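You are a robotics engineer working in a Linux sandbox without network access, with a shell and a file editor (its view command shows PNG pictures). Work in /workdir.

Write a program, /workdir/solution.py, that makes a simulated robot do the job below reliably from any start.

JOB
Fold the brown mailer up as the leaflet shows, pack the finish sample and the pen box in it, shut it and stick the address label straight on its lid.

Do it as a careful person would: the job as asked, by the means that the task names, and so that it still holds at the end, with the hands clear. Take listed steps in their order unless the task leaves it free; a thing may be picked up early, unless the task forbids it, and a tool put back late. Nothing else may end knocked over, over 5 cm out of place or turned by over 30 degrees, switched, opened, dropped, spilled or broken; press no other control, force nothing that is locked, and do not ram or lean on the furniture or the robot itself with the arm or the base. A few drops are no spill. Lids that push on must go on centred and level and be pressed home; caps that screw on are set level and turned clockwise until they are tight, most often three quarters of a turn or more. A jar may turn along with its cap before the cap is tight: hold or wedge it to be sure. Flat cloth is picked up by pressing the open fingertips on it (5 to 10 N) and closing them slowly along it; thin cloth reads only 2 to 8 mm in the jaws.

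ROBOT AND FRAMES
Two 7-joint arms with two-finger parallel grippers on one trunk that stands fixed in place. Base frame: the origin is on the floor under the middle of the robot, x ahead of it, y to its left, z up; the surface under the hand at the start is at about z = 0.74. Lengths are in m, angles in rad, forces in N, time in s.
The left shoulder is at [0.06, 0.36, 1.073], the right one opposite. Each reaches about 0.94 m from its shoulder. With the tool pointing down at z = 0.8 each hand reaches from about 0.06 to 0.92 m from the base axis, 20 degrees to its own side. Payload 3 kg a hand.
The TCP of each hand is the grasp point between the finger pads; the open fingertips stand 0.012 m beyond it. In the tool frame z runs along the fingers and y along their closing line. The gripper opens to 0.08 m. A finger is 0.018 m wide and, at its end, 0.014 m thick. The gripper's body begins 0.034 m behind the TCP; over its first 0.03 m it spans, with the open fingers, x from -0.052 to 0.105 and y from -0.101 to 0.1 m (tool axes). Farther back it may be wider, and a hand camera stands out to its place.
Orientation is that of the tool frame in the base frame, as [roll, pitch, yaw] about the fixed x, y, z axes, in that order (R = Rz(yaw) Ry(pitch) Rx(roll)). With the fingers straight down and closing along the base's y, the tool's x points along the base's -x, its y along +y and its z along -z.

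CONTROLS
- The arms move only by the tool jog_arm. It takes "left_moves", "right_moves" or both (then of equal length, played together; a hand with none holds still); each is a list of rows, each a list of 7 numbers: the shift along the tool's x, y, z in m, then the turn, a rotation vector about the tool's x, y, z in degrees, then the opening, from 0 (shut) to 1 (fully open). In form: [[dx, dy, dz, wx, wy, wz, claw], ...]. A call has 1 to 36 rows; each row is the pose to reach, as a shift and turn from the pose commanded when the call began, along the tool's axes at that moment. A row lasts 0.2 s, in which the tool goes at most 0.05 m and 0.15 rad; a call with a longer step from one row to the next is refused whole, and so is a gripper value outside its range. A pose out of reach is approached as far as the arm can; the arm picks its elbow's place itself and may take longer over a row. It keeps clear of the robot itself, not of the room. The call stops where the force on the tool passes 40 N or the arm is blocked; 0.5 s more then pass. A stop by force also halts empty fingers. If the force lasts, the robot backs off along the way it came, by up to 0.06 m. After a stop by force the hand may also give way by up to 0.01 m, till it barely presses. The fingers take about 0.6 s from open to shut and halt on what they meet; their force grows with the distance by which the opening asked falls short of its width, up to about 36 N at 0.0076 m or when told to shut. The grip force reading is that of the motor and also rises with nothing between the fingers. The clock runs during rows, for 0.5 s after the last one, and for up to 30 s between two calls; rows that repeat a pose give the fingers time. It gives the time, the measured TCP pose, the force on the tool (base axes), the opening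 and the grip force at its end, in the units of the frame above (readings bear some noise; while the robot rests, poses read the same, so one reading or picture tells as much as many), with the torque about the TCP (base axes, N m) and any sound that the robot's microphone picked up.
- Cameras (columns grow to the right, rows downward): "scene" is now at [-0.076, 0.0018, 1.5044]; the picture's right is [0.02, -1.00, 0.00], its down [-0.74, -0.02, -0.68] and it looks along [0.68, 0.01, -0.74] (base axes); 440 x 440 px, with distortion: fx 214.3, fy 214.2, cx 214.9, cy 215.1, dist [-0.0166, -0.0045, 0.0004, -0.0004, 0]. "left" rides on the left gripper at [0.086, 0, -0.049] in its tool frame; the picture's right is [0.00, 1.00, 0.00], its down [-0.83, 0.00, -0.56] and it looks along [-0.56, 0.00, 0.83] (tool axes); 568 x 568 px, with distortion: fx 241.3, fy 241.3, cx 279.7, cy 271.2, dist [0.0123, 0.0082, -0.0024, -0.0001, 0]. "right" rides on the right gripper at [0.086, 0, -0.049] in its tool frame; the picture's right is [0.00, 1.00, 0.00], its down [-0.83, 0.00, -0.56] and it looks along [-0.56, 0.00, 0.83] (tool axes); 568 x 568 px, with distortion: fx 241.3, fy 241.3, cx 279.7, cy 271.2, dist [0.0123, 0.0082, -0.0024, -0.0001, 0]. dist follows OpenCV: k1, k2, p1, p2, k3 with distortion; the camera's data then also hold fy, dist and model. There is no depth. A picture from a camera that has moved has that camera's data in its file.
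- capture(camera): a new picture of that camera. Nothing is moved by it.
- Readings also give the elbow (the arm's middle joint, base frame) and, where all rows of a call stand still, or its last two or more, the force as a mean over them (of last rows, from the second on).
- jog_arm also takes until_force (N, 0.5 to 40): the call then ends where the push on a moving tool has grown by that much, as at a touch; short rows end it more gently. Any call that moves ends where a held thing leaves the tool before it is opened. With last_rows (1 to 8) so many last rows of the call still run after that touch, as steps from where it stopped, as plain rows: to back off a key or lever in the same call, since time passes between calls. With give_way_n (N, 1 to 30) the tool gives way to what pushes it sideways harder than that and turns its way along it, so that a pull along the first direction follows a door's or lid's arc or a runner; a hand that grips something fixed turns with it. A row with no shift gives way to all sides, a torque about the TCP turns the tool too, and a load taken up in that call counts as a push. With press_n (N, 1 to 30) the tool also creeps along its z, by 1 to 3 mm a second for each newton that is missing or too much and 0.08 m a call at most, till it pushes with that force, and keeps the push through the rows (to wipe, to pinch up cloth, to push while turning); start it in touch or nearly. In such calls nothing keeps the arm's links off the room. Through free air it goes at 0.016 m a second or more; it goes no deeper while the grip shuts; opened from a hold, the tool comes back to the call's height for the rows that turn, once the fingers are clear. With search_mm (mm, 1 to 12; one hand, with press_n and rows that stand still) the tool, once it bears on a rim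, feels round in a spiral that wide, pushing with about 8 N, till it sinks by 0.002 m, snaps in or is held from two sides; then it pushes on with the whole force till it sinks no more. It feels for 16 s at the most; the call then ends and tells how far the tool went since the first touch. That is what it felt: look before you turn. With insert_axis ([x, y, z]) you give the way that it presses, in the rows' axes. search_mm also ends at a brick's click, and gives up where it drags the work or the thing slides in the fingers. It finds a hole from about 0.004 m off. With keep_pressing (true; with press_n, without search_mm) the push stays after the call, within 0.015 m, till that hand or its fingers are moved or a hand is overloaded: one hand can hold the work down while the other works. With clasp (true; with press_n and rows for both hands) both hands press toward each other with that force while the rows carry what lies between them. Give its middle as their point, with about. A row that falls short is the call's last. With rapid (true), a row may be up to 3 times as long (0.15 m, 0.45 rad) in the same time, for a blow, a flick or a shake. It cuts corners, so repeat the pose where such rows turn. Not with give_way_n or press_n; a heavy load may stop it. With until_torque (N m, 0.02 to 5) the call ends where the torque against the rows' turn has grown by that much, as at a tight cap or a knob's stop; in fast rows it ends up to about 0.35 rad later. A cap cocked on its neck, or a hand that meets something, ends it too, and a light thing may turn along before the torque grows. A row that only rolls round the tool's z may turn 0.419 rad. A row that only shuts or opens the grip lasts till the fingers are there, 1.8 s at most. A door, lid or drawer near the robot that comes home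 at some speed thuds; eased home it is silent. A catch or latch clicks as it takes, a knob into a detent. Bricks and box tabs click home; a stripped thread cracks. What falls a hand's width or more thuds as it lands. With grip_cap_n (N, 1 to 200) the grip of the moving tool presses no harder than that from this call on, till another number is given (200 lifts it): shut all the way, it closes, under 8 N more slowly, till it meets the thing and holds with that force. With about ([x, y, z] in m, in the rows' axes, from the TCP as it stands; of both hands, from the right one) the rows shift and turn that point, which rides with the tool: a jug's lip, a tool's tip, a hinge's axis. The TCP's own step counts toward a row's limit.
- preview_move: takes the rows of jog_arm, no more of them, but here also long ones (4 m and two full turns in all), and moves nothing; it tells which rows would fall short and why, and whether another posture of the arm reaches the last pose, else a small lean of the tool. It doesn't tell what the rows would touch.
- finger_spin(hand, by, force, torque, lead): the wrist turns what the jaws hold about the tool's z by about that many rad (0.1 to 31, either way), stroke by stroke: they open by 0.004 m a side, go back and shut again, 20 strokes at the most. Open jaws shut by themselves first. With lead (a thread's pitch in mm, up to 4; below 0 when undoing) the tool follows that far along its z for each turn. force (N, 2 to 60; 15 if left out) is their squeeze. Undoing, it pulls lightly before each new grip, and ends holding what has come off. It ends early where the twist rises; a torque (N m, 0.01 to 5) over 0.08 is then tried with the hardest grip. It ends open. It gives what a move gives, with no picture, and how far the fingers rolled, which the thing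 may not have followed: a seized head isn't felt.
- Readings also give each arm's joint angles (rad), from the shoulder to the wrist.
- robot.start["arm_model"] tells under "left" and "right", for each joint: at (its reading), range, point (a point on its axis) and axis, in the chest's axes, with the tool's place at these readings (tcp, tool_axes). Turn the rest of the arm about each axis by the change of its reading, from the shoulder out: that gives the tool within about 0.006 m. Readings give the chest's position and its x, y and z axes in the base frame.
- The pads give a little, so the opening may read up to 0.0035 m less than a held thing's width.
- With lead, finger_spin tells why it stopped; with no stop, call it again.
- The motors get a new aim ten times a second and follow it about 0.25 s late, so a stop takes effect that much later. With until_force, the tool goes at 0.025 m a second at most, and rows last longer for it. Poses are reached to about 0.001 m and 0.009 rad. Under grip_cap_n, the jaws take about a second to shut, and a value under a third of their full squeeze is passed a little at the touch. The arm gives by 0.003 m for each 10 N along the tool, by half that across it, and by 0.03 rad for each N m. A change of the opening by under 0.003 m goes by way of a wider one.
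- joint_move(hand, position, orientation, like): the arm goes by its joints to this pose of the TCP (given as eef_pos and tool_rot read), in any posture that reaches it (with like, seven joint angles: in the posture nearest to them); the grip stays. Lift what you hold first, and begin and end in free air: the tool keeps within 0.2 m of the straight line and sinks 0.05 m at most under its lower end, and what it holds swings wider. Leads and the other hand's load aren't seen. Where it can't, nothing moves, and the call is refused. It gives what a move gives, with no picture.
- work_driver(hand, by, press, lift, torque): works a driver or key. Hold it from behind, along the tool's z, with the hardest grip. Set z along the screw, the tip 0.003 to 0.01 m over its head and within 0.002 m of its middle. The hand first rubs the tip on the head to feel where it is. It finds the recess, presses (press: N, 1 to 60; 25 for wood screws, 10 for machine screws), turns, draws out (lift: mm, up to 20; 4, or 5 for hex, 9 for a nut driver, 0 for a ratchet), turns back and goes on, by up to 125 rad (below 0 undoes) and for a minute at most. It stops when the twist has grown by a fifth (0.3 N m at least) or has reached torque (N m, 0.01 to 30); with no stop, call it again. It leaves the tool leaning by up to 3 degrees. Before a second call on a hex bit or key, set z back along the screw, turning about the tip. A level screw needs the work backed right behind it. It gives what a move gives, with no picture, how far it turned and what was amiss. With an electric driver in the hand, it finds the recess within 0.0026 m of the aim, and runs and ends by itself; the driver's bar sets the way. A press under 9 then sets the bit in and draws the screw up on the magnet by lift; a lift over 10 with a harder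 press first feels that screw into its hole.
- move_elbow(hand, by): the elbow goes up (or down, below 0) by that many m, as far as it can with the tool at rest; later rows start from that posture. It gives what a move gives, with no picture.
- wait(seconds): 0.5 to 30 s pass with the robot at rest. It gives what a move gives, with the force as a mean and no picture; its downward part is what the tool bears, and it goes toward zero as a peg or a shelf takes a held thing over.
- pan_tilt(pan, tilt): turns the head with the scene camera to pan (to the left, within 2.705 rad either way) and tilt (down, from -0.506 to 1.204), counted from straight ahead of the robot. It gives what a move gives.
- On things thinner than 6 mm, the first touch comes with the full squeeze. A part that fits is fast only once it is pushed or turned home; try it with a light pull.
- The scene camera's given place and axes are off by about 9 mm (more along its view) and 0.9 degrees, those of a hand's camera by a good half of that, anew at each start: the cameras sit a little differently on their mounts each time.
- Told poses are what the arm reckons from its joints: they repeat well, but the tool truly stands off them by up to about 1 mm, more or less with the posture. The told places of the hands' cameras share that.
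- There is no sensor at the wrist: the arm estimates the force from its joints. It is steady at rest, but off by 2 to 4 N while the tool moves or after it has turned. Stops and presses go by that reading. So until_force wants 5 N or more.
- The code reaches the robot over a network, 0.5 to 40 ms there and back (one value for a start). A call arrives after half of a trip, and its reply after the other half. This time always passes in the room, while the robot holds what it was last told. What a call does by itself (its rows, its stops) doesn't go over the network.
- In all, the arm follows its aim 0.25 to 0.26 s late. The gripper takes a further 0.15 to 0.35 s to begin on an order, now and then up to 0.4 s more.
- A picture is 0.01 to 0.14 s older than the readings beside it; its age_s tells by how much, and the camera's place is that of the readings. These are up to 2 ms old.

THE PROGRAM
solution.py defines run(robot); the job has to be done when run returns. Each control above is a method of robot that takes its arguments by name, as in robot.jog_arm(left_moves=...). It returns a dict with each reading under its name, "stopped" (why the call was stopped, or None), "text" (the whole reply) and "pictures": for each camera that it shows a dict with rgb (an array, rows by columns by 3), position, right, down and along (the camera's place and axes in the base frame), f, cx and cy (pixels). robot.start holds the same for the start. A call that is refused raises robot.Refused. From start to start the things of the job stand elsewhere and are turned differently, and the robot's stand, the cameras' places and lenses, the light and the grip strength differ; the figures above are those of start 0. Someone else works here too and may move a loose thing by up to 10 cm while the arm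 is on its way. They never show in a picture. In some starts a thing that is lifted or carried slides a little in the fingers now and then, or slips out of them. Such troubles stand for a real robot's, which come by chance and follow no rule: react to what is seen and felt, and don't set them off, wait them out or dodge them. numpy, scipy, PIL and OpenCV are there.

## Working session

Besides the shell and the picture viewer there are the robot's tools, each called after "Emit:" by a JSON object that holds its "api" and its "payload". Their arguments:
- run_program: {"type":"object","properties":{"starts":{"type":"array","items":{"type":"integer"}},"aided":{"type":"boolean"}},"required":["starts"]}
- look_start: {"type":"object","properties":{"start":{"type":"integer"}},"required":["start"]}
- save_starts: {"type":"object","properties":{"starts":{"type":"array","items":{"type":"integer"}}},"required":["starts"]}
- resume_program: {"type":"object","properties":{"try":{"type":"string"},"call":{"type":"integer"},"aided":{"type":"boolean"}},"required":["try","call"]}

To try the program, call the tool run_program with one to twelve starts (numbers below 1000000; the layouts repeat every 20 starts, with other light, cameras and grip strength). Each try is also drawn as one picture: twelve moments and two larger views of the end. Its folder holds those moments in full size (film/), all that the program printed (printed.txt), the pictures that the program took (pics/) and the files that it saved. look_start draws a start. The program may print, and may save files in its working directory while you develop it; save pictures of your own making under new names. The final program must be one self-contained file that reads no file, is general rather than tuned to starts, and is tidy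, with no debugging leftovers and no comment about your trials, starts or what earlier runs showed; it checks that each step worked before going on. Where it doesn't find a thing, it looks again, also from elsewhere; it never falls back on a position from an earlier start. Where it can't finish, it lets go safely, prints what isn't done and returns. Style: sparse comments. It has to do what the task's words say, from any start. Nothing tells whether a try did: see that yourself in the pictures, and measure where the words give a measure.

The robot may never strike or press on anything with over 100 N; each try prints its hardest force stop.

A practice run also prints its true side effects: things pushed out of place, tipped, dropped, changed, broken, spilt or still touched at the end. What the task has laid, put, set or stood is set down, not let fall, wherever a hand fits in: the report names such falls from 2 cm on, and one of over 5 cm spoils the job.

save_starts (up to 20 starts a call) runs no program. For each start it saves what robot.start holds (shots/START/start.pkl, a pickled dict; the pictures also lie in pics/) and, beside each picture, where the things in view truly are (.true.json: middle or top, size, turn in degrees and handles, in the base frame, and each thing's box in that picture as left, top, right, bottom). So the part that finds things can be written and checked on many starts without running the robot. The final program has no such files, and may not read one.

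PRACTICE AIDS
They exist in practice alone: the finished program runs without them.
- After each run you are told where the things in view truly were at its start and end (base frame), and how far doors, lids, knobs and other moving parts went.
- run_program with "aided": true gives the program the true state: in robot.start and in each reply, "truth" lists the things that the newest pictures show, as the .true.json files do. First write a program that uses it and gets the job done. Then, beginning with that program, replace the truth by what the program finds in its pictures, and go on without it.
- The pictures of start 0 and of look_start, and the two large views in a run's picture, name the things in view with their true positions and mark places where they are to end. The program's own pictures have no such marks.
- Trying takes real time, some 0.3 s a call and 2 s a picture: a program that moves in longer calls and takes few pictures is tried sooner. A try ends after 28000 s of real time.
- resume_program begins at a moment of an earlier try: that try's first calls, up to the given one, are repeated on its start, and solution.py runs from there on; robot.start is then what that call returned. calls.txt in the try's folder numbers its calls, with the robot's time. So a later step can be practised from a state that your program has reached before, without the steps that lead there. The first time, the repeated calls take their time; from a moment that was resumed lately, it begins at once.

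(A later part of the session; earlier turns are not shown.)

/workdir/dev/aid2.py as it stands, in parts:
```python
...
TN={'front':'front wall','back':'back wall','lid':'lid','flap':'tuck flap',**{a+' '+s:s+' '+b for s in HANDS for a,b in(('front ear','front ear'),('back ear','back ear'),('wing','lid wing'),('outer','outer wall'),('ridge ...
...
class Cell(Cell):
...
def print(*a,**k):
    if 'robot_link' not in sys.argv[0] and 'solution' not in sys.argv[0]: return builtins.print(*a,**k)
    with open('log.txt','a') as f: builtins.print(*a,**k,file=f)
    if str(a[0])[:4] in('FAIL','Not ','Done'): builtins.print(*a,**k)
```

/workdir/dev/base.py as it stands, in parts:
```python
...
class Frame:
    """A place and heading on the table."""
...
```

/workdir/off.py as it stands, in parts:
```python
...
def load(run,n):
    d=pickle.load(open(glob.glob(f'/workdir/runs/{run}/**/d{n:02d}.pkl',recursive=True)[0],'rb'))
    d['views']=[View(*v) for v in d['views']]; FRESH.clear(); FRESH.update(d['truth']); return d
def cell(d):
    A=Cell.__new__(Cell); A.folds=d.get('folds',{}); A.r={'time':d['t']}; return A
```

```bash
cd /workdir && for s in 45 46 47 29 30 33; do echo "--- $s"; W=150 ./lg 088_start$s 13 14; done; echo; W=170 ./lg 089_start33; for s in 22 31 34; do W=170 ./lg 084_start$s 13 14; done
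```

```text
--- 45
== s13 [-0.0,0.3,0.1,2.5,1.5,1.1,0.4] [0.5,0.3,-0.1,2.4,1.7,1.0,0.4] t=463.9
loc#38 t=464 0.99 d(3.4 -0.3 2.8)
tilted t=466  L? l(2 -5 6|4.4) r(4 -2 1|34.2)
f50 t=475  TF? l(1 -6 0|4.4) r(1 1 3|45.6)
roof t=477  TF? l(3 -5 0|4.4) r(1 1 6|46.1)e(-1 1 2/0)
STOP 478.8 stopped in row 5 (right hand): the held thing left the tool; the commanded pose is now the [] []
free t=482  LLW? l(1 -2 0|33.5) r(2 -2 3|45.7)
loc#39 t=482 0.99 d(0.9 5.9 0.8)
loc#40 t=482 0.99 d(0.0 -0.0 -0.0)
loc#41 t=482 0.50 d(0.1 0.5 0.4)
== s14 [-0.2,0.2,0.0,2.7,1.6,1.2,-0.3] [0.7,0.5,0.1,2.0,0.1,0.8,-0.9] t=481.5
48 t=484  L? TF? l(0 -2 0|33.5) r(1 -1 4|46.2)
36 t=486  L? TF? l(0 -2 0|33.5) r(1 -1 4|48.6)
25 t=487  L? TF? l(0 -3 1|33.5) r(1 -1 4|49.6)
let t=490  L? TF? l(0 -3 2|33.5) r(0 0 4|70.0)
l8 t=492  L? TF? l(0 -3 2|33.5) r(-1 -1 5|69.5)
STOP 494.7 stopped in row 10 (right hand): the force on the tool changed by as much as was asked; the [] []
home z59.7 t=495  L? TF? l(1 -2 1|33.5) r(3 -2 3|69.5)
loc#42 t=496 0.99 d(0.6 -5.4 -0.8)
loc#43 t=496 0.99 d(0.0 -0.0 0.0)
loc#44 t=496 0.83 d(-0.0 0.0 0.0)
shut t=496  BW? L? TF? l(2 -2 2|33.5) r(1 1 -1|69.5)
--- 46
== s13 [-0.0,0.3,0.2,2.5,1.5,1.1,0.4] [0.5,0.4,-0.1,2.3,1.7,1.1,0.5] t=458.8
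loc#37 t=459 0.81 d(1.8 4.0 3.4)
tilted t=461  L? l(0 0 6|4.3) r(-3 3 2|33.8)
f50 t=470  TF? l(-1 -2 7|4.3) r(3 4 0|45.5)
roof t=472  TF? l(1 -2 3|4.3) r(1 4 4|44.8)e(-1 1 3/0)
free t=476  LLW? l(1 0 4|34.4) r(2 1 4|44.8)e(-1 0 2/0)
loc#38 t=476 0.99 d(-2.9 5.0 2.0)
loc#39 t=476 0.99 d(-0.0 -0.0 -0.0)
loc#40 t=476 0.50 d(-0.1 -0.1 -0.0)
== s14 [-0.2,0.2,0.1,2.7,1.7,1.1,-0.3] [0.7,0.5,0.1,2.0,0.1,0.8,-0.9] t=475.7
48 t=478  L? TF? l(0 0 3|34.4) r(2 3 2|44.3)
36 t=480  L? TF? l(-1 -1 4|34.4) r(3 2 1|46.4)
25 t=482  L? TF? l(0 0 3|34.4) r(3 0 5|48.8)
let t=485  L? TF? l(-1 0 2|34.4) r(4 4 2|70.0)
l8 t=486  L? TF? l(-1 0 1|34.4) r(2 2 1|69.8)
STOP 488.9 stopped in row 10 (right hand): the force on the tool changed by as much as was asked; the [] []
home z59.9 t=489  L? TF? l(-1 -1 2|34.4) r(1 -1 4|69.7)
loc#41 t=490 0.93 d(-1.0 -5.3 -0.3)
loc#42 t=490 0.94 d(0.1 0.1 0.0)
loc#43 t=490 0.90 d(0.4 1.6 -0.1)
shut t=490  BW? L? TF? l(0 -1 1|34.4) r(1 1 -1|69.7)
--- 47
== s13 [0.2,0.4,-0.1,2.3,1.5,1.2,0.4] [0.4,0.4,-0.1,2.3,1.7,1.0,0.5] t=455.7
loc#37 t=456 0.83 d(0.7 2.1 2.7)
tilted t=458  L? l(2 0 9|4.6) r(2 -1 2|34.5)
f50 t=467  TF? l(3 -3 6|4.6) r(0 3 1|46.1)
roof t=469  TF? l(1 -1 4|4.6) r(0 2 5|45.9)e(-1 1 4/1)
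STOP 470.8 stopped in row 6 (right hand): the held thing left the tool; the commanded pose is now the [] []
free t=473  LLW? l(3 -1 5|33.8) r(0 0 2|45.5)
loc#38 t=473 0.99 d(-1.7 8.0 -0.1)
loc#39 t=473 0.99 d(-0.0 0.0 0.0)
loc#40 t=473 0.49 d(-0.0 0.2 0.2)
== s14 [0.1,0.3,-0.3,2.6,1.6,1.2,-0.3] [0.7,0.5,0.1,1.9,0.1,0.9,-0.8] t=473.4
48 t=476  L? TF? l(4 -1 4|33.8) r(0 1 2|44.2)
36 t=477  L? TF? l(4 -1 4|33.8) r(-1 2 2|51.6)
25 t=479  L? TF? l(4 -1 5|33.8) r(1 0 4|52.0)
let t=483  L? TF? l(5 -1 5|33.8) r(-2 4 4|69.9)
l8 t=484  L? TF? l(5 -1 5|33.8) r(0 2 4|69.9)
STOP 486.2 stopped in row 10 (right hand): the force on the tool changed by as much as was asked; the [] []
home z59.8 t=486  L? TF? l(5 -1 5|33.8) r(0 -2 3|69.7)
loc#41 t=488 0.99 d(0.1 -5.8 -0.9)
loc#42 t=488 0.99 d(-0.0 -0.0 -0.0)
loc#43 t=488 0.84 d(0.0 0.1 -0.0)
shut t=488  BW? L? TF? l(4 -1 5|33.8) r(-1 1 -2|69.9)
--- 29
== s13 [0.3,0.4,-0.2,2.3,1.5,1.2,0.4] [0.4,0.4,-0.1,2.3,1.7,1.0,0.5] t=445.8
loc#36 t=446 0.77 d(-1.4 3.1 2.7)
tilted t=448  L? l(2 0 3|4.7) r(-1 -1 2|33.8)
f50 t=457  TF? l(1 -4 1|4.7) r(2 0 1|45.8)
roof t=460  TF? l(0 -3 -3|4.7) r(3 1 4|45.0)e(0 1 3/0)
free t=463  LLW? l(0 0 -3|34.0) r(1 1 2|45.2)
loc#37 t=463 0.98 d(-5.4 6.4 2.8)
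loc#38 t=463 0.95 d(-0.0 -0.4 -0.3)
loc#39 t=463 0.47 d(-0.0 0.0 0.0)
== s14 [0.2,0.3,-0.3,2.6,1.6,1.2,-0.2] [0.7,0.5,0.1,1.9,0.1,0.9,-0.9] t=463.3
48 t=466  L? TF? l(0 -2 -2|34.0) r(1 1 1|46.2)
36 t=468  L? TF? l(0 0 -2|34.0) r(1 0 1|48.3)e(-1 0 2/0)
25 t=469  L? TF? l(0 0 -2|34.0) r(1 -1 4|49.6)e(0 -1 2/0)
let t=473  L? TF? l(-1 0 -2|34.0) r(1 0 1|69.7)e(-1 0 2/0)
l8 t=474  L? TF? l(1 -1 -2|34.0) r(1 2 3|69.7)
STOP 476.8 stopped in row 10 (right hand): the force on the tool changed by as much as was asked; the [] []
home z59.7 t=477  L? TF? l(1 0 -2|34.0) r(2 -2 5|69.5)
loc#40 t=478 1.00 d(-0.6 -1.7 -0.6)
loc#41 t=478 0.99 d(-0.0 -0.0 -0.0)
loc#42 t=478 0.84 d(0.1 -0.1 0.1)
shut t=478  BW? L? TF? l(1 -1 -3|34.0) r(0 -1 -1|69.5)
--- 30
== s13 [-0.1,0.3,0.1,2.4,1.5,1.1,0.4] [0.5,0.3,-0.1,2.4,1.8,1.0,0.4] t=485.2
loc#38 t=485 0.99 d(0.2 3.9 2.6)
tilted t=487  L? l(2 -1 10|4.6) r(5 3 0|34.2)
f50 t=496  TF? l(2 -4 7|4.6) r(4 -1 4|46.0)
roof t=499  TF? l(-2 1 3|4.6) r(3 -2 10|46.4)e(-1 0 4/0)
free t=502  LLW? l(1 0 3|33.8) r(6 -6 6|46.4)
loc#39 t=502 0.98 d(-3.2 7.5 1.6)
loc#40 t=502 0.95 d(-0.0 -0.1 -0.2)
loc#41 t=502 0.50 d(-0.1 0.0 0.1)
== s14 [-0.2,0.3,0.0,2.6,1.6,1.2,-0.3] [0.8,0.5,0.1,1.9,0.1,0.8,-0.8] t=502.0
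48 t=505  L? TF? l(0 0 3|33.8) r(2 -5 6|44.8)
36 t=506  L? TF? l(-1 1 2|33.8) r(3 -4 6|49.0)
25 t=507  L? TF? l(0 1 4|33.8) r(2 1 17|50.2)e(-1 2 7/1)
let t=511  L? TF? l(0 0 4|33.8) r(0 -5 2|71.8)
l8 t=512  L? TF? l(1 0 4|33.8) r(3 -3 4|69.9)
STOP 514.4 stopped in row 9 (right hand): the force on the tool changed by as much as was asked; the  [] []
home z65.1 t=514  L? TF? l(0 -1 3|33.8) r(1 -2 4|69.5)
loc#42 t=516 0.68 d(0.0 4.7 -0.1)
loc#43 t=516 0.68 d(-0.5 -3.2 -0.1)
loc#44 t=516 0.69 d(0.0 0.0 0.0)
loc#45 t=516 0.67 d(0.0 -0.2 -0.1)
shut t=516  BW? L? TF? l(0 -1 4|33.8) r(-1 1 -1|69.9)
--- 33
== s13 [0.2,0.4,-0.1,2.3,1.5,1.2,0.4] [0.4,0.4,-0.1,2.3,1.7,1.0,0.5] t=499.8
loc#39 t=500 0.99 d(2.8 3.8 2.2)
tilted t=502  L? l(1 0 4|4.5) r(-1 0 0|33.5)
f50 t=511  TF? l(0 -3 1|4.5) r(-1 2 3|45.2)
roof t=513  TF? l(0 -2 -1|4.5) r(-2 2 7|46.0)e(0 1 4/0)
free t=517  LLW? l(1 1 -1|34.0) r(0 0 6|46.0)
loc#40 t=517 0.99 d(0.1 7.2 1.5)
loc#41 t=517 0.98 d(-0.1 -0.0 -0.0)
loc#42 t=517 0.50 d(0.1 0.3 0.3)
== s14 [0.1,0.3,-0.2,2.5,1.6,1.2,-0.2] [0.7,0.5,0.1,1.9,0.1,0.9,-0.9] t=516.7
48 t=519  L? TF? l(1 1 -1|34.0) r(-2 0 5|45.7)
36 t=521  L? TF? l(1 1 -1|34.0) r(-3 0 4|52.5)
25 t=523  L? TF? l(1 1 -1|34.0) r(-3 -1 2|49.8)
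let t=526  L? TF? l(1 0 -1|34.0) r(-3 3 4|70.0)
l8 t=527  L? TF? l(1 1 -1|34.0) r(-2 1 4|70.0)
STOP 529.1 stopped in row 9 (right hand): the force on the tool changed by as much as was asked; the  [] []
home z64.8 t=529  L? TF? l(1 1 -1|34.0) r(1 -1 3|69.8)
loc#43 t=531 0.69 d(2.0 6.7 -0.6)
loc#44 t=531 0.69 d(1.6 -1.3 -0.6)
loc#45 t=531 0.69 d(0.0 -0.0 -0.0)
loc#46 t=531 0.67 d(-0.0 -0.0 0.0)
shut t=531  BW? L? TF? l(1 1 -1|34.0) r(1 0 -1|70.0)e(1 0 -2/1)

start t=517 M(0 1 1) 0/0 LBE=90 LIW=92 LLW=103 LOW=90 LWT=88 RLW=95 RWT=90 [89.7 91.3 32.7 101.1] l(1 1 -1|34.0) r(0 0 6|46.0)
== s14 [0.1,0.3,-0.2,2.5,1.6,1.2,-0.2] [0.7,0.5,0.1,1.9,0.1,0.9,-0.9] t=516.7
48 t=518 M(1 7 1) 0/0 RFE=90 RIW=89 [89.7 91.3 42.8 105.5] l(1 0 -1|34.0) r(-2 1 4|45.7)
36 t=520 M(1 8 1) 0/0 ROW=90 [89.7 91.3 54.1 102.9] l(1 1 0|34.0) r(-2 0 6|48.5)e(0 -1 2/0)
   fin at t=521 505 103 11 4 0
   pen at t=521 523 104 28 -86 0
25 t=521 M(2 15 1) 0/0  [89.7 91.3 67.9 84.8] l(2 1 -1|34.0) r(-2 0 3|48.5)
   fin at t=524 502 102 11 3 0
   pen at t=524 520 104 28 -87 0
let t=524 M(1 13 1) 0/0 LFE=89 [89.7 70.3 62.6] l(1 1 -1|34.0) r(-4 1 4|70.5)
l8 t=525 M(2 12 1) 0/0  [89.7 81.5 58.8] l(1 0 -1|34.0) r(-1 3 3|70.5)
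STOP 527.6 stopped in row 9 (right hand): the force on the tool changed by as much as was asked; the  [] []
home z65.2 t=528 M(1 12 1) 0/0  [89.8 85.6 45.2] l(1 0 -2|34.0) r(1 -1 5|70.3)
   fin at t=529 496 101 11 3 0
   pen at t=529 513 103 28 -87 0
loc#1 t=529 0.67 d(2.3 5.0 -0.9) err(0.2 -1.6 0.1) L=91/48 TF=89/50 LLW=90/103
loc#2 t=529 0.67 d(1.8 -3.0 -0.9) err(0.2 -1.6 0.1) L=91/48 TF=89/50 LLW=90/103
loc#3 t=529 0.67 d(0.0 -0.0 0.0) err(0.2 -1.6 0.1) L=91/48 TF=89/50 LLW=90/103
loc#4 t=529 0.67 d(0.0 -0.1 0.0) err(0.2 -1.6 0.1) L=32/48 TF=108/50
shut t=529 M(2 7 1) -1/0  [89.8 48.1 50.5] l(1 0 -1|34.0) r(1 -2 -1|70.3)
== s15 [0.1,0.3,-0.2,2.5,1.6,1.2,-0.2] [0.8,0.4,0.1,2.0,-0.0,0.7,-0.7] t=529.1
== s13 [0.2,0.4,-0.1,2.3,1.4,1.2,0.4] [0.4,0.4,-0.1,2.3,1.8,1.0,0.5] t=446.9
loc#36 t=447 0.80 d(0.4 2.3 3.0) err(-2.5 2.0 0.2) TF=4/-4
   fin at t=449 486 106 12 -176 0
   pen at t=449 505 109 29 -86 0
tilted t=449 M(1 3 2) 3/0 BW=91 L=28 l(-1 1 1|4.4) r(0 -1 3|34.4)
f50 t=458 M(-1 3 1) 3/0 TF=50 l(0 -2 -1|4.4) r(-1 0 1|46.0)
roof t=460 M(-1 4 1) 3/0 TF=107 l(0 1 -4|4.4) r(1 1 4|45.0)e(-1 1 3/1)
free t=464 M(-1 4 1) 3/0 LLW=103 L=30 l(-2 1 -4|34.4) r(1 -2 4|45.2)e(-1 0 2/1)
loc#37 t=464 0.99 d(-1.9 4.7 2.6) err(-0.5 0.7 -0.2)
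loc#38 t=464 0.99 d(-0.0 0.0 -0.0) err(-0.5 0.7 -0.2)
loc#39 t=464 0.50 d(0.1 0.3 0.3) err(-0.4 1.0 0.1) L=4/30 TF=5/107 LLW=172/103
== s14 [0.0,0.3,-0.2,2.5,1.6,1.2,-0.3] [0.7,0.5,0.1,1.9,0.1,0.8,-0.8] t=464.0
48 t=467 M(0 0 1) 0/0 L=40 TF=114 l(-2 2 -4|34.4) r(1 -1 2|44.8)
   fin at t=468 489 108 11 -176 0
   pen at t=468 508 110 28 -86 0
36 t=468 M(0 2 1) 0/0 L=52 TF=109 l(-2 2 -4|34.4) r(1 -3 2|51.5)
25 t=470 M(0 2 1) 0/0 FW=88 L=63 TF=112 l(-2 2 -4|34.4) r(1 -2 4|47.6)
   fin at t=474 486 107 11 -176 0
   pen at t=474 504 109 28 -86 0
let t=474 M(0 -2 1) 0/0 FW=83 L=66 TF=99 l(-1 1 -4|34.4) r(0 -3 3|70.1)
l8 t=475 M(1 -3 1) 0/0 L=80 TF=96 l(-2 2 -4|34.4) r(-1 -2 2|70.0)
STOP 477.3 stopped in row 10 (right hand): the force on the tool changed by as much as was asked; the [] []
home z60.3 t=477 M(1 -3 1) 0/0 L=93 TF=87 l(-2 1 -4|34.4) r(1 -2 5|69.8)
loc#40 t=479 0.99 d(0.9 -2.8 -0.3) err(-0.5 -0.1 -0.5) LLW=90/103
loc#41 t=479 0.99 d(0.0 -0.0 -0.0) err(-0.5 -0.1 -0.5) LLW=90/103
loc#42 t=479 0.81 d(0.0 -0.0 -0.0) err(-0.4 -0.1 -0.6) L=33/93 TF=108/87
shut t=479 M(1 -3 1) 0/0 L=93 TF=87 BW? l(-3 2 -4|34.4) r(0 -2 0|70.0)e(1 2 -1/1)
== s13 [0.2,0.4,-0.1,2.3,1.5,1.2,0.4] [0.4,0.4,-0.1,2.3,1.8,1.0,0.5] t=507.2
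loc#40 t=507 0.81 d(0.3 2.9 2.9) err(-0.7 2.0 0.6) TF=4/-5
   fin at t=509 486 108 13 5 1
   pen at t=509 508 110 30 -84 1
tilted t=509 M(0 3 3) 3/1 BW=90 L=29 l(0 0 1|4.2) r(0 -4 0|34.2)
f50 t=518 M(-2 3 2) 2/0 TF=50 l(-1 -2 0|4.2) r(2 1 3|45.8)
roof t=521 M(-3 5 1) 2/0 TF=107 l(0 0 -3|4.2) r(-1 1 5|45.0)e(0 1 3/0)
free t=524 M(-3 5 1) 2/0 LLW=103 l(1 1 -2|34.2) r(1 -3 6|45.1)e(-1 0 2/0)
loc#41 t=524 0.88 d(-5.0 5.4 2.3) err(-1.8 0.3 -0.1)
loc#42 t=524 0.87 d(-0.0 0.0 0.0) err(-1.8 0.3 -0.1)
loc#43 t=524 0.36 d(-0.0 0.1 0.0) err(-1.8 0.4 -0.1) L=5/30 TF=5/106 LLW=172/103
== s14 [0.1,0.3,-0.2,2.5,1.6,1.2,-0.2] [0.7,0.5,0.1,1.9,0.1,0.9,-0.8] t=524.0
   fin at t=526 490 113 11 4 0
   pen at t=526 511 114 28 -85 0
48 t=526 M(-1 2 1) 0/0 L=40 TF=114 l(0 1 -3|34.2) r(-2 -1 3|45.1)
36 t=528 M(-1 3 1) 0/0 L=51 TF=109 l(0 0 -3|34.2) r(1 -1 3|51.7)
25 t=530 M(-1 2 1) 0/0 FW=88 L=62 TF=111 l(0 0 -4|34.2) r(-1 -1 3|47.7)e(-1 -1 2/0)
   pen at t=533 507 114 28 -85 0
let t=533 M(0 -1 1) 0/0 FW=83 L=63 TF=99 l(0 1 -4|34.2) r(-1 2 4|70.9)e(0 1 2/0)
   fin at t=534 487 113 11 4 0
l8 t=534 M(0 -2 1) 0/0 L=79 TF=96 l(0 1 -4|34.2) r(-1 -1 5|70.6)
home z59.5 t=536 M(-1 -1 1) 0/0 L=92 TF=88 l(0 1 -4|34.2) r(5 -3 19|70.1)e(-1 0 9/1)
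loc#44 t=538 0.84 d(-2.7 -4.1 -0.0) err(-1.4 -2.0 -0.1) LLW=90/103
loc#45 t=538 0.84 d(0.1 0.1 -0.0) err(-1.3 -1.9 -0.1) LLW=90/103
loc#46 t=538 0.73 d(0.5 2.2 -0.0) err(-0.9 0.2 -0.2) L=32/92 TF=108/88
shut t=538 M(-1 -2 1) 0/0 L=92 TF=88 BW? l(0 1 -5|34.2) r(0 -2 -3|70.6)
== s13 [0.1,0.4,-0.0,2.3,1.5,1.2,0.4] [0.4,0.4,-0.1,2.3,1.7,1.0,0.5] t=471.1
loc#40 t=471 0.73 d(-4.7 2.1 2.5) err(-1.5 0.1 -0.0) TF=4/-4
loc#41 t=471 0.72 d(3.4 -5.8 2.5) err(-1.5 0.1 -0.0) TF=4/-4
   fin at t=474 489 119 12 -174 1
   pen at t=474 508 121 29 -84 1
tilted t=474 M(-5 4 2) 4/1 BW=91 L=28 l(0 0 4|5.0)e(-1 -2 0/1) r(0 -1 -3|33.7)
f50 t=483 M(-6 5 1) 3/0 TF=48 l(-2 -3 -2|5.0)e(-1 -2 -1/1) r(-1 2 5|45.4)
STOP 485.7 stopped in row 6 (right hand): the held thing left the tool; the commanded pose is now the [] []
roof t=487 M(-6 5 1) 3/0 TF=108 l(-2 -2 -1|5.0) r(-2 2 5|46.1)
free t=490 M(-6 5 1) 3/0 LLW=103 L=30 l(-2 -1 -2|34.0) r(1 1 6|45.7)
loc#42 t=490 0.99 d(-6.5 4.4 2.8) err(-0.1 -0.7 -0.2)
loc#43 t=490 0.99 d(-0.0 0.0 0.0) err(-0.1 -0.7 -0.2)
loc#44 t=490 0.50 d(-0.1 0.2 0.2) err(-0.2 -0.5 0.0) L=4/30 TF=5/108 LLW=172/103
== s14 [-0.0,0.3,-0.1,2.6,1.6,1.2,-0.3] [0.7,0.5,0.1,1.8,0.1,0.9,-0.8] t=490.1
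   fin at t=493 489 122 11 -175 0
48 t=493 M(-2 1 1) 0/0 L=37 TF=115 l(-2 0 -3|34.0) r(0 4 3|46.4)
STOP 494.3 stopped in row 3 (right hand): the held thing left the tool; the commanded pose is now the [] []
   fin at t=495 493 123 11 -175 0
   pen at t=495 511 124 28 -85 0
36 t=495 M(-3 5 1) 0/0 L=53 TF=109 l(-1 0 -2|34.0) r(-3 2 9|48.4)
25 t=497 M(-3 4 1) 0/0 L=65 TF=116 l(-1 0 -2|34.0) r(-1 0 7|42.5)
   fin at t=500 488 121 11 -175 0
   pen at t=500 506 122 28 -85 0
let t=500 M(-1 0 1) 0/0 FW=83 L=66 TF=99 l(-1 -1 -2|34.0) r(2 3 5|70.4)
l8 t=501 M(-1 -1 1) 0/0 L=80 TF=96 l(-1 -1 -2|34.0) r(0 4 8|70.4)
STOP 504.1 stopped in row 10 (right hand): the force on the tool changed by as much as was asked; the [] []
home z59.5 t=504 M(-1 -1 1) 0/0 L=92 TF=87 l(-1 0 -2|34.0) r(3 -2 3|70.0)
loc#45 t=506 1.00 d(-1.0 -2.0 -0.4) err(0.1 -0.8 -0.6) LLW=90/103
loc#46 t=506 1.00 d(-0.0 -0.0 -0.0) err(0.1 -0.8 -0.6) LLW=90/103
loc#47 t=506 0.86 d(0.0 0.2 0.1) err(0.1 -0.6 -0.6) L=31/92 TF=108/87
shut t=506 M(-1 -1 1) 0/0 L=92 TF=87 BW? l(-2 0 -2|34.0) r(-1 -1 -3|70.2)
```

```bash
cd /workdir && cat off.py dm.py && cat > t11.py <<'E'
from off import *
for run,n in (('088_start33',40),('088_start30',39),('088_start45',39),('088_start46',38),('088_start47',38),('088_start29',37),('084_start22',37),('084_start31',41),('084_start34',42)):
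    d=load(run,n); A,views=cell(d) if isinstance(cell(d),tuple) else (cell(d),None)
    print(run,type(A),d.keys()); break
E
python t11.py
```

```text
import pickle,glob,sys,numpy as np
G={}; exec(open('/workdir/solution.py').read(),G); G['DUMP']=0; globals().update({k:v for k,v in G.items() if not k.startswith('__')})
def load(run,n):
    d=pickle.load(open(glob.glob(f'/workdir/runs/{run}/**/d{n:02d}.pkl',recursive=True)[0],'rb'))
    d['views']=[View(*v) for v in d['views']]; FRESH.clear(); FRESH.update(d['truth']); return d
def cell(d):
    A=Cell.__new__(Cell); A.folds=d.get('folds',{}); A.r={'time':d['t']}; return A
import sys,cv2,numpy as np
from off import load
run=sys.argv[1]; size=int(sys.argv[2]); cols=int(sys.argv[3]); ims=[]
for a in sys.argv[4:]:
    n,*k=a.split(':'); d=load(run,int(n))
    for i,v in enumerate(d['views']):
        if not k or str(i) in k[0]: ims.append(cv2.resize(np.asarray(v.picture['rgb'],np.uint8),(size,size),interpolation=cv2.INTER_AREA))
while len(ims)%cols: ims.append(ims[0]*0)
cv2.imwrite('pics/a.png',np.vstack([np.hstack(ims[i:i+cols]) for i in range(0,len(ims),cols)])[...,::-1])
088_start33 <class 'Cell'> dict_keys(['kind', 't', 'views', 'truth', 'F', 'folds'])
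```

```bash
cd /workdir && cat > t11.py <<'E'
from off import *
import builtins
M=Cell.__mro__[1].match
for run,n in (('088_start33',40),('088_start30',39),('088_start45',39),('088_start46',38),('088_start47',38),('088_start29',37),('084_start22',37),('084_start31',41),('084_start34',42)):
    d=load(run,n); A=cell(d)
    t={k:d['truth'].get('brown mailer '+TN[k],{}).get('now') for k in('lid','flap','front','back')}
    for views in (d['views'],d['views'][:1]):
        s,F,f=M(A,views,Frame(*d['F']),d['folds'])
        builtins.print(run,len(views),'%.2f'%s,{k:round(float(f[k]),1) for k in t},t if len(views)==1 else '')
E
python t11.py; python dm.py 088_start33 500 2 40
```

```text
088_start33 2 0.99 {'lid': 32.2, 'flap': 101.2, 'front': 90.2, 'back': 91.6} 
088_start33 1 0.99 {'lid': 32.6, 'flap': 103.8, 'front': 90.3, 'back': 91.8} {'lid': None, 'flap': None, 'front': None, 'back': None}
088_start30 2 0.98 {'lid': 33.7, 'flap': 101.4, 'front': 89.6, 'back': 90.8} 
088_start30 1 0.97 {'lid': 34.0, 'flap': 100.1, 'front': 89.4, 'back': 90.3} {'lid': None, 'flap': None, 'front': None, 'back': None}
088_start45 2 0.99 {'lid': 29.5, 'flap': 104.3, 'front': 90.3, 'back': 92.0} 
088_start45 1 0.99 {'lid': 30.6, 'flap': 104.4, 'front': 90.1, 'back': 91.4} {'lid': None, 'flap': None, 'front': None, 'back': None}
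088_start46 2 0.99 {'lid': 30.5, 'flap': 105.5, 'front': 89.9, 'back': 91.5} 
088_start46 1 0.99 {'lid': 31.4, 'flap': 106.1, 'front': 89.8, 'back': 91.0} {'lid': None, 'flap': None, 'front': None, 'back': None}
088_start47 2 0.99 {'lid': 30.3, 'flap': 102.6, 'front': 90.3, 'back': 91.9} 
088_start47 1 0.99 {'lid': 31.2, 'flap': 102.5, 'front': 90.2, 'back': 91.4} {'lid': None, 'flap': None, 'front': None, 'back': None}
088_start29 2 0.98 {'lid': 30.9, 'flap': 105.8, 'front': 89.9, 'back': 91.7} 
088_start29 1 0.99 {'lid': 32.0, 'flap': 107.4, 'front': 89.9, 'back': 91.5} {'lid': None, 'flap': None, 'front': None, 'back': None}
084_start22 2 0.99 {'lid': 29.6, 'flap': 107.7, 'front': 90.3, 'back': 91.6} 
084_start22 1 0.98 {'lid': 32.6, 'flap': 106.4, 'front': 89.4, 'back': 90.4} {'lid': 30.1, 'flap': 106.6, 'front': 89.9, 'back': 91.3}
084_start31 2 0.88 {'lid': 29.2, 'flap': 107.1, 'front': 90.2, 'back': 91.9} 
084_start31 1 0.99 {'lid': 29.8, 'flap': 107.5, 'front': 90.2, 'back': 91.5} {'lid': 29.7, 'flap': 106.2, 'front': 90.0, 'back': 91.3}
084_start34 2 0.99 {'lid': 29.5, 'flap': 108.6, 'front': 90.1, 'back': 91.3} 
084_start34 1 0.99 {'lid': 30.4, 'flap': 109.7, 'front': 89.9, 'back': 91.3} {'lid': 29.9, 'flap': 108.3, 'front': 89.5, 'back': 91.3}
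```

View /workdir/pics/a.png

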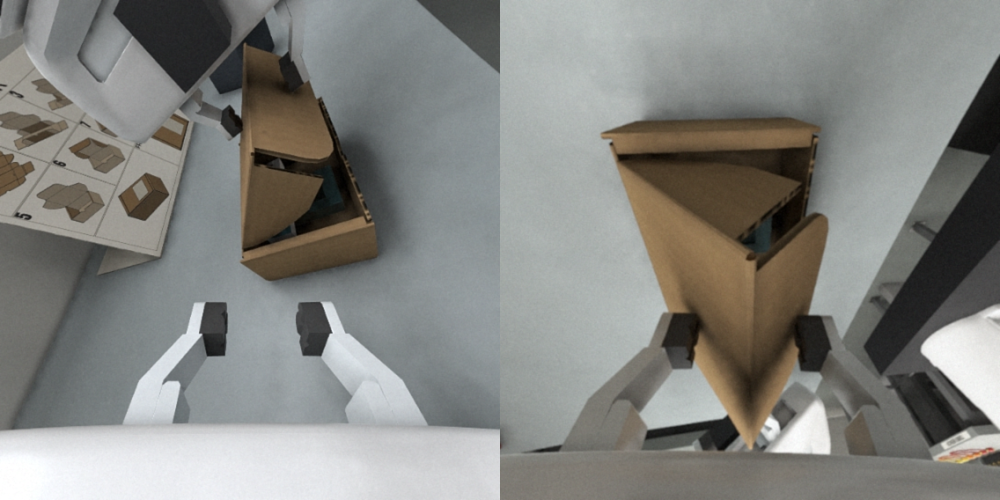

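```bash
cd /workdir && for s in 55 29 45 46 47 30 33 36; do echo "--- $s"; W=130 ./lg 088_start$s 7 8 | grep -E "^(rolled|shut|z[0-9]|STOP|   heard|FAIL|== s8|pinch.*BW)" | sed 's/BW? FW? //; s/stopped in row//; s/the force on the tool changed.*/touch/' | awk '/== s8/{p=1} p'; done; W=150 ./lg 084_start25 8 8 | tail -22
```

```text
--- 55
== s8 [0.5,0.3,-0.1,2.6,1.7,0.5,-2.7] [0.6,0.5,-0.1,2.4,1.8,0.9,0.4] t=400.0
rolled t=421  l(0 -1 -2|2.8) r(-3 -1 2|27.9)
shut t=426  l(1 -1 2|2.8) r(-2 0 -1|15.5)
STOP 427.9  6 (right hand): touch
pinch t=429  l(0 0 -2|2.8) r(-3 0 2|14.3)
z17.0 d5.5 t=438  l(1 2 -4|2.8) r(3 -7 31|13.0)e(0 1 14/1)
z17.0 d0.6 t=441  l(1 2 -4|2.8) r(4 -8 33|13.0)e(0 1 14/1)
z17.0 d0.0 t=444  l(1 2 -4|2.8) r(4 -8 33|13.0)e(0 1 14/1)
FAILED the right wall did not click home
--- 29
== s8 [0.5,0.3,-0.1,2.6,1.7,0.6,-2.7] [0.6,0.5,-0.1,2.4,1.8,0.9,0.4] t=319.2
rolled t=341  l(2 0 -4|2.9) r(-1 -1 4|27.9)
shut t=346  l(5 2 1|2.9) r(-3 0 0|14.6)
STOP 347.8  7 (right hand): touch
pinch t=349  l(3 -1 0|2.9) r(-1 -1 1|12.0)
z17.1 d4.3 t=358  l(2 1 -4|2.9) r(4 -6 29|9.1)e(0 1 12/1)
--- 45
== s8 [0.2,0.2,0.3,2.7,1.8,0.5,-2.8] [0.6,0.5,-0.1,2.4,1.8,0.9,0.3] t=337.9
rolled t=360  l(-1 3 4|2.9) r(0 -1 4|28.2)
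shut t=365  l(0 1 6|2.9) r(0 2 0|13.3)
STOP 367.3  9 (right hand): touch
pinch t=368  l(-3 1 4|2.9) r(4 -1 4|9.4)
   heard click
z15.2 d4.8 t=377  l(-4 2 4|2.9) r(9 -6 30|9.5)e(0 1 11/0)
--- 46
== s8 [0.2,0.2,0.3,2.7,1.8,0.5,-2.8] [0.6,0.5,-0.1,2.4,1.8,0.9,0.3] t=315.7
rolled t=338  l(-1 2 0|2.9) r(-4 -2 5|28.3)
shut t=343  l(0 1 3|2.9) r(-5 -2 0|13.3)
STOP 344.6  7 (right hand): touch
pinch t=345  l(-3 0 2|2.9) r(-2 0 3|11.2)
   heard click
z15.9 d3.9 t=354  l(-1 3 -1|2.9) r(1 -3 27|9.4)e(-1 1 11/0)
--- 47
== s8 [0.5,0.3,-0.1,2.6,1.7,0.5,-2.7] [0.6,0.5,-0.1,2.4,1.8,0.9,0.4] t=333.6
rolled t=354  l(0 -2 -2|2.9) r(-2 0 2|27.9)
shut t=359  l(2 -2 3|2.9)e(1 0 2/1) r(-5 -1 -1|15.0)
STOP 361.2  9 (right hand): touch
pinch t=362  l(-1 -1 -2|2.9) r(0 0 2|9.4)
   heard click
z15.5 d6.4 t=371  l(-2 -1 -1|2.9) r(5 -3 32|9.4)e(0 1 13/1)
--- 30
== s8 [0.2,0.2,0.2,2.7,1.8,0.5,-2.8] [0.6,0.5,-0.1,2.4,1.8,0.9,0.3] t=359.3
rolled t=381  l(-5 0 -6|2.7) r(-3 3 -1|28.1)
shut t=385  l(-5 1 -1|2.7) r(-2 4 -4|13.3)
STOP 387.2  7 (right hand): touch
pinch t=388  l(-8 -1 -1|2.7) r(5 0 1|9.1)
   heard click
z15.7 d5.1 t=397  l(-9 1 -6|2.7) r(7 -1 30|9.5)e(0 2 12/0)
--- 33
== s8 [0.5,0.3,-0.0,2.6,1.7,0.5,-2.7] [0.6,0.5,-0.1,2.3,1.8,0.9,0.4] t=375.4
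rolled t=397  l(1 2 1|2.7) r(-1 0 2|26.0)
shut t=402  l(0 1 3|2.7) r(0 -1 -3|14.3)
STOP 404.1  9 (right hand): touch
pinch t=405  l(0 1 -1|2.7) r(0 -1 5|12.5)
   heard click
z15.6 d5.0 t=414  l(-3 3 0|2.7) r(6 -4 29|9.5)e(0 2 12/1)
--- 36
== s8 [0.1,0.2,0.3,2.7,1.7,0.5,-2.8] [0.7,0.5,-0.1,2.4,1.9,0.9,0.3] t=324.7
rolled t=348  l(5 -1 -2|2.8) r(0 0 1|28.3)
shut t=352  l(4 -2 2|2.8) r(0 1 -3|9.6)e(-1 0 -2/0)
STOP 354.5  9 (right hand): touch
pinch t=355  l(1 0 0|2.8) r(2 -1 4|9.3)
   heard click
z15.5 d6.4 t=364  l(1 1 -1|2.8) r(6 -4 27|9.4)e(-1 2 13/1)
== s8 [0.3,0.2,0.1,2.6,1.6,0.5,-2.7] [0.7,0.5,-0.1,2.5,2.0,0.9,0.3] t=336.3
behind t=338 M(-2 0 2) 0/0 L=7 l(3 -1 2|2.7) r(5 2 0|72.0)
in t=342 M(-2 0 2) 0/0 RFE=134 l(3 -1 3|2.7) r(4 4 2|72.0)
pinch t=344 M(-2 1 2) 0/0 RFE=172 l(6 -1 1|2.7) r(2 2 2|4.0)
free t=348 M(-2 0 2) 0/0 RFE=95 l(4 0 2|2.7) r(4 2 -1|72.0)
carried t=349 M(-2 0 2) 0/1  l(4 -1 1|2.7) r(5 1 0|72.0)
loc#23 t=349 0.86 d(-1.0 -1.2 0.4) err(1.0 -1.5 0.4) LWT=90/81 LIW=90/98 RBE=93/103
beside t=353 M(0 1 2) -0/1  l(5 -2 0|2.7) r(3 1 1|78.0)
under t=356 M(4 1 34) -0/8 FW=82 l(2 0 1|2.7) r(5 1 0|78.0)
down t=357 M(-1 3 3) -0/1 FW=87 RIW=6 ROW=34 RWT=6 l(3 0 3|2.7) r(4 0 -1|78.3)
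up t=359 M(-1 2 2) -0/0  ROW? l(2 0 2|2.7) r(5 0 0|78.0)
over t=361 M(-1 2 2) -0/0 RBE=96 RIW=26 ROW=90 RWT=98 BW? l(1 0 1|2.7) r(4 1 3|50.0)
off t=364 M(-1 2 2) -0/0 RFE=91 RIW=13 ROW=47 RWT=48 l(2 0 1|2.7) r(4 1 0|0.0)
loc#24 t=364 0.85 d(-0.2 1.6 -0.2) err(0.8 0.1 0.2) LWT=90/81 LIW=90/99 RWT=34/48 RIW=24/13
loc#25 t=364 0.84 d(0.0 0.0 0.0) err(0.8 0.1 0.2) LWT=90/81 LIW=90/99 RWT=34/48 RIW=24/13
loc#26 t=364 0.49 d(0.0 0.0 -0.0) err(0.8 0.1 0.2) LWT=90/81 LIW=90/99
rolled t=370 M(-1 0 2) -0/0 FW=88 RBE=90 RIW=57 ROW=89 RWT=98 BW? l(4 1 0|2.7) r(0 0 2|28.5)
shut t=375 M(2 0 5) -0/2 FW=90 RFE=89 RIW=87 RWT=81 BW? l(7 -2 4|2.7)e(2 0 1/1) r(-4 2 -1|16.0)e(-2 0 -0/0)
STOP 376.5 stopped in row 5 (right hand): the force on the tool changed by as much as was asked; the  [] []
pinch t=377 M(2 0 3) -0/1 FW=90 RIW=91 RWT=78 BW? l(6 0 2|2.7) r(-2 1 4|15.0)
FAILED the right wall did not roll in
STOP 381.8 stopped in row 3 (right hand): the force on the tool changed by as much as was asked; the  [] []
```

```bash
cd /workdir && W=150 ./lg 088_start36 11 12 | head -34; W=150 ./lg 084_start22 11 12;  W=150 ./lg 084_start34 11 12 | grep -v "  fin\|  pen"
```

```text
== s11 [0.1,0.2,0.4,2.5,-0.2,0.4,0.7] [1.3,0.1,-0.7,2.6,0.1,0.5,-0.2] t=402.2
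loc#33 t=404 1.00 d(1.2 0.5 0.3)
loc#34 t=411 0.99 d(0.2 -1.1 0.1)
wings t=418  L? l(3 1 0|2.6) r(1 0 0|2.6)
spun t=422  LLW? l(0 0 1|2.6) r(1 1 0|2.6)
back t=425  LLW? l(0 -1 -1|2.6) r(2 1 -1|2.6)
spun t=430  RLW? l(2 -1 -1|2.6) r(1 -1 0|2.6)
back t=433  RLW? l(1 0 -1|2.6) r(0 1 1|2.6)
creased t=436  LLW? RLW? l(3 -1 -1|29.6) r(0 0 0|29.6)
== s12 [-0.0,-0.1,0.2,2.7,0.4,0.4,-1.0] [0.8,0.1,-0.2,2.5,0.1,0.4,-0.4] t=435.6
loc#35 t=440 0.96 d(2.0 -1.7 0.4)
beside t=442  l(-2 2 1|55.7) r(3 -2 0|56.4)
in t=444  LLW? RLW? l(-2 3 2|55.8) r(4 -2 -1|56.5)
pinch t=448  LLW? RLW? l(-6 3 2|0.0)e(-2 1 1/0) r(6 -4 4|7.1)
free t=451  RLW? l(-2 2 2|0.0) r(2 -1 0|34.3)
free t=455  LLW? l(3 4 2|34.0) r(2 -2 -1|34.3)
loc#36 t=456 0.93 d(36.4 -1.6 6.7)
loc#37 t=458 0.89 d(-0.3 0.5 -0.2)
beside t=459  l(-2 5 3|56.0) r(2 -2 -2|56.3)
in t=462  LLW? RLW? l(-1 4 2|56.0) r(3 -2 -1|56.3)
pinch t=465  LLW? RLW? l(-2 5 3|0.0) r(2 -1 -1|27.1)
free t=468  RLW? l(-1 5 2|0.0) r(2 -2 -1|33.6)
free t=473  LLW? l(-2 3 2|34.0) r(2 -1 -1|33.6)
loc#38 t=474 0.08 d(-5.7 14.5 1.4)
loc#39 t=474 0.91 d(1.1 8.7 2.4) TF=-4 LLW=55
loc#40 t=478 0.54 d(25.6 9.2 8.6)
loc#41 t=478 0.88 d(0.1 0.9 2.3)
STOP 479.8 None ['row 4 (row 4: joint 5 at its end (1 is at the shoulder); short by 0.012 m and 0.052 rad)'] [[-0.208, 0.04, 0.747, 2.855, 2.855, 0.87
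FAILED a move was cut short: out of reach
== s11 [0.5,0.2,0.0,2.5,0.0,0.4,0.5] [1.3,0.1,-0.7,2.5,0.2,0.5,-0.3] t=399.2
loc#33 t=402 1.00 d(0.4 0.5 0.1) err(-0.4 1.6 -0.4)
loc#34 t=409 0.99 d(-0.3 -1.5 -0.3) err(-0.7 0.1 -0.7)
   fin at t=414 480 106 11 179 0
   pen at t=414 500 106 28 -91 0
wings t=414 M(1 -4 2) 1/0 L=3 RLW=0 l(4 0 4|2.6) r(0 -2 0|2.6)
spun t=418 M(0 -3 2) -0/0 LLW=100 TF=-2 l(1 0 1|2.7) r(-1 -2 -1|2.6)
back t=421 M(0 -3 2) -0/0 LLW=41 l(5 0 2|2.6) r(2 -2 1|2.6)
spun t=426 M(0 -4 2) -0/0 RLW=99 TF=-4 l(2 1 2|2.6) r(1 -1 2|2.6)
back t=429 M(0 -3 2) -0/0 RLW=39 l(2 0 2|2.6) r(3 -2 0|2.6)
creased t=432 M(0 -3 1) -0/0 LLW=41 RLW=39 l(6 0 2|29.6) r(1 0 0|29.6)
== s12 [0.2,-0.0,-0.1,2.6,0.3,0.4,-1.0] [0.8,0.1,-0.2,2.4,0.2,0.4,-0.4] t=431.5
loc#35 t=436 0.90 d(-1.4 -2.5 -1.1) err(-1.1 0.6 -0.8)
beside t=438 M(1 -1 1) 1/0  l(-3 0 -4|55.6) r(-4 -2 3|55.6)
   fin at t=440 480 109 12 178 0
in t=440 M(-2 0 2) -1/0 LLW=130 RLW=128 l(-4 2 -4|55.7) r(-1 -3 3|55.7)
   fin at t=441 483 108 12 178 0
   fin at t=442 479 108 12 179 0
pinch t=443 M(-2 -3 1) -0/0 LLW=172 RLW=172 l(-6 0 -3|4.7) r(2 -1 4|4.3)
   fin at t=446 481 105 11 -179 0
free t=447 M(3 0 2) 3/0 RLW=93 l(-2 2 -3|4.4) r(0 -2 2|34.4)
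== s11 [0.5,0.2,0.1,2.5,-0.0,0.4,0.6] [1.3,0.2,-0.7,2.5,0.2,0.5,-0.3] t=423.3
loc#37 t=426 1.00 d(1.5 0.6 0.3) err(0.0 0.5 -0.1)
loc#38 t=433 0.80 d(-0.1 -1.0 0.1) err(-0.1 -0.4 0.0) BW=96 L=-7/6 TF=8/1
wings t=438 M(0 -3 2) -0/0 L=2 RLW=0 l(1 2 -1|2.7) r(1 1 3|2.5)
spun t=442 M(0 -2 2) -0/0 LLW=99 l(0 -1 0|2.7) r(-6 3 1|2.5)
back t=445 M(0 -2 2) -0/0 LLW=40 l(4 1 -1|2.7) r(0 1 2|2.5)
spun t=450 M(-1 -3 2) -0/0 RLW=99 TF=-4 l(2 2 0|2.7) r(-1 1 1|2.7)
back t=453 M(-1 -3 2) -1/0 RLW=39 l(0 2 0|2.7)e(-2 -1 0/0) r(2 1 3|2.5)
creased t=456 M(-1 -3 1) -1/0 LLW=41 RLW=39 l(1 2 -1|29.7) r(1 1 2|29.5)
== s12 [0.2,-0.0,0.0,2.7,0.3,0.4,-1.0] [0.8,0.1,-0.2,2.4,0.2,0.4,-0.5] t=455.7
loc#39 t=460 0.99 d(-0.7 -2.6 -0.6) err(0.2 -0.1 0.4)
beside t=462 M(0 0 1) -0/0 L=4 l(-3 -2 -3|56.2) r(0 -1 -2|55.6)
in t=464 M(-7 9 2) -2/0 LLW=128 RLW=116 l(-5 -2 -2|56.2) r(2 -1 -1|55.6)
pinch t=468 M(-7 -1 2) -0/0 LLW=172 RLW=172 l(-7 -4 0|5.4)e(-3 0 -0/1) r(2 2 -2|3.4)
free t=471 M(-3 2 2) 3/0 RLW=95 l(-3 -3 2|5.0) r(-2 0 -1|33.7)
```

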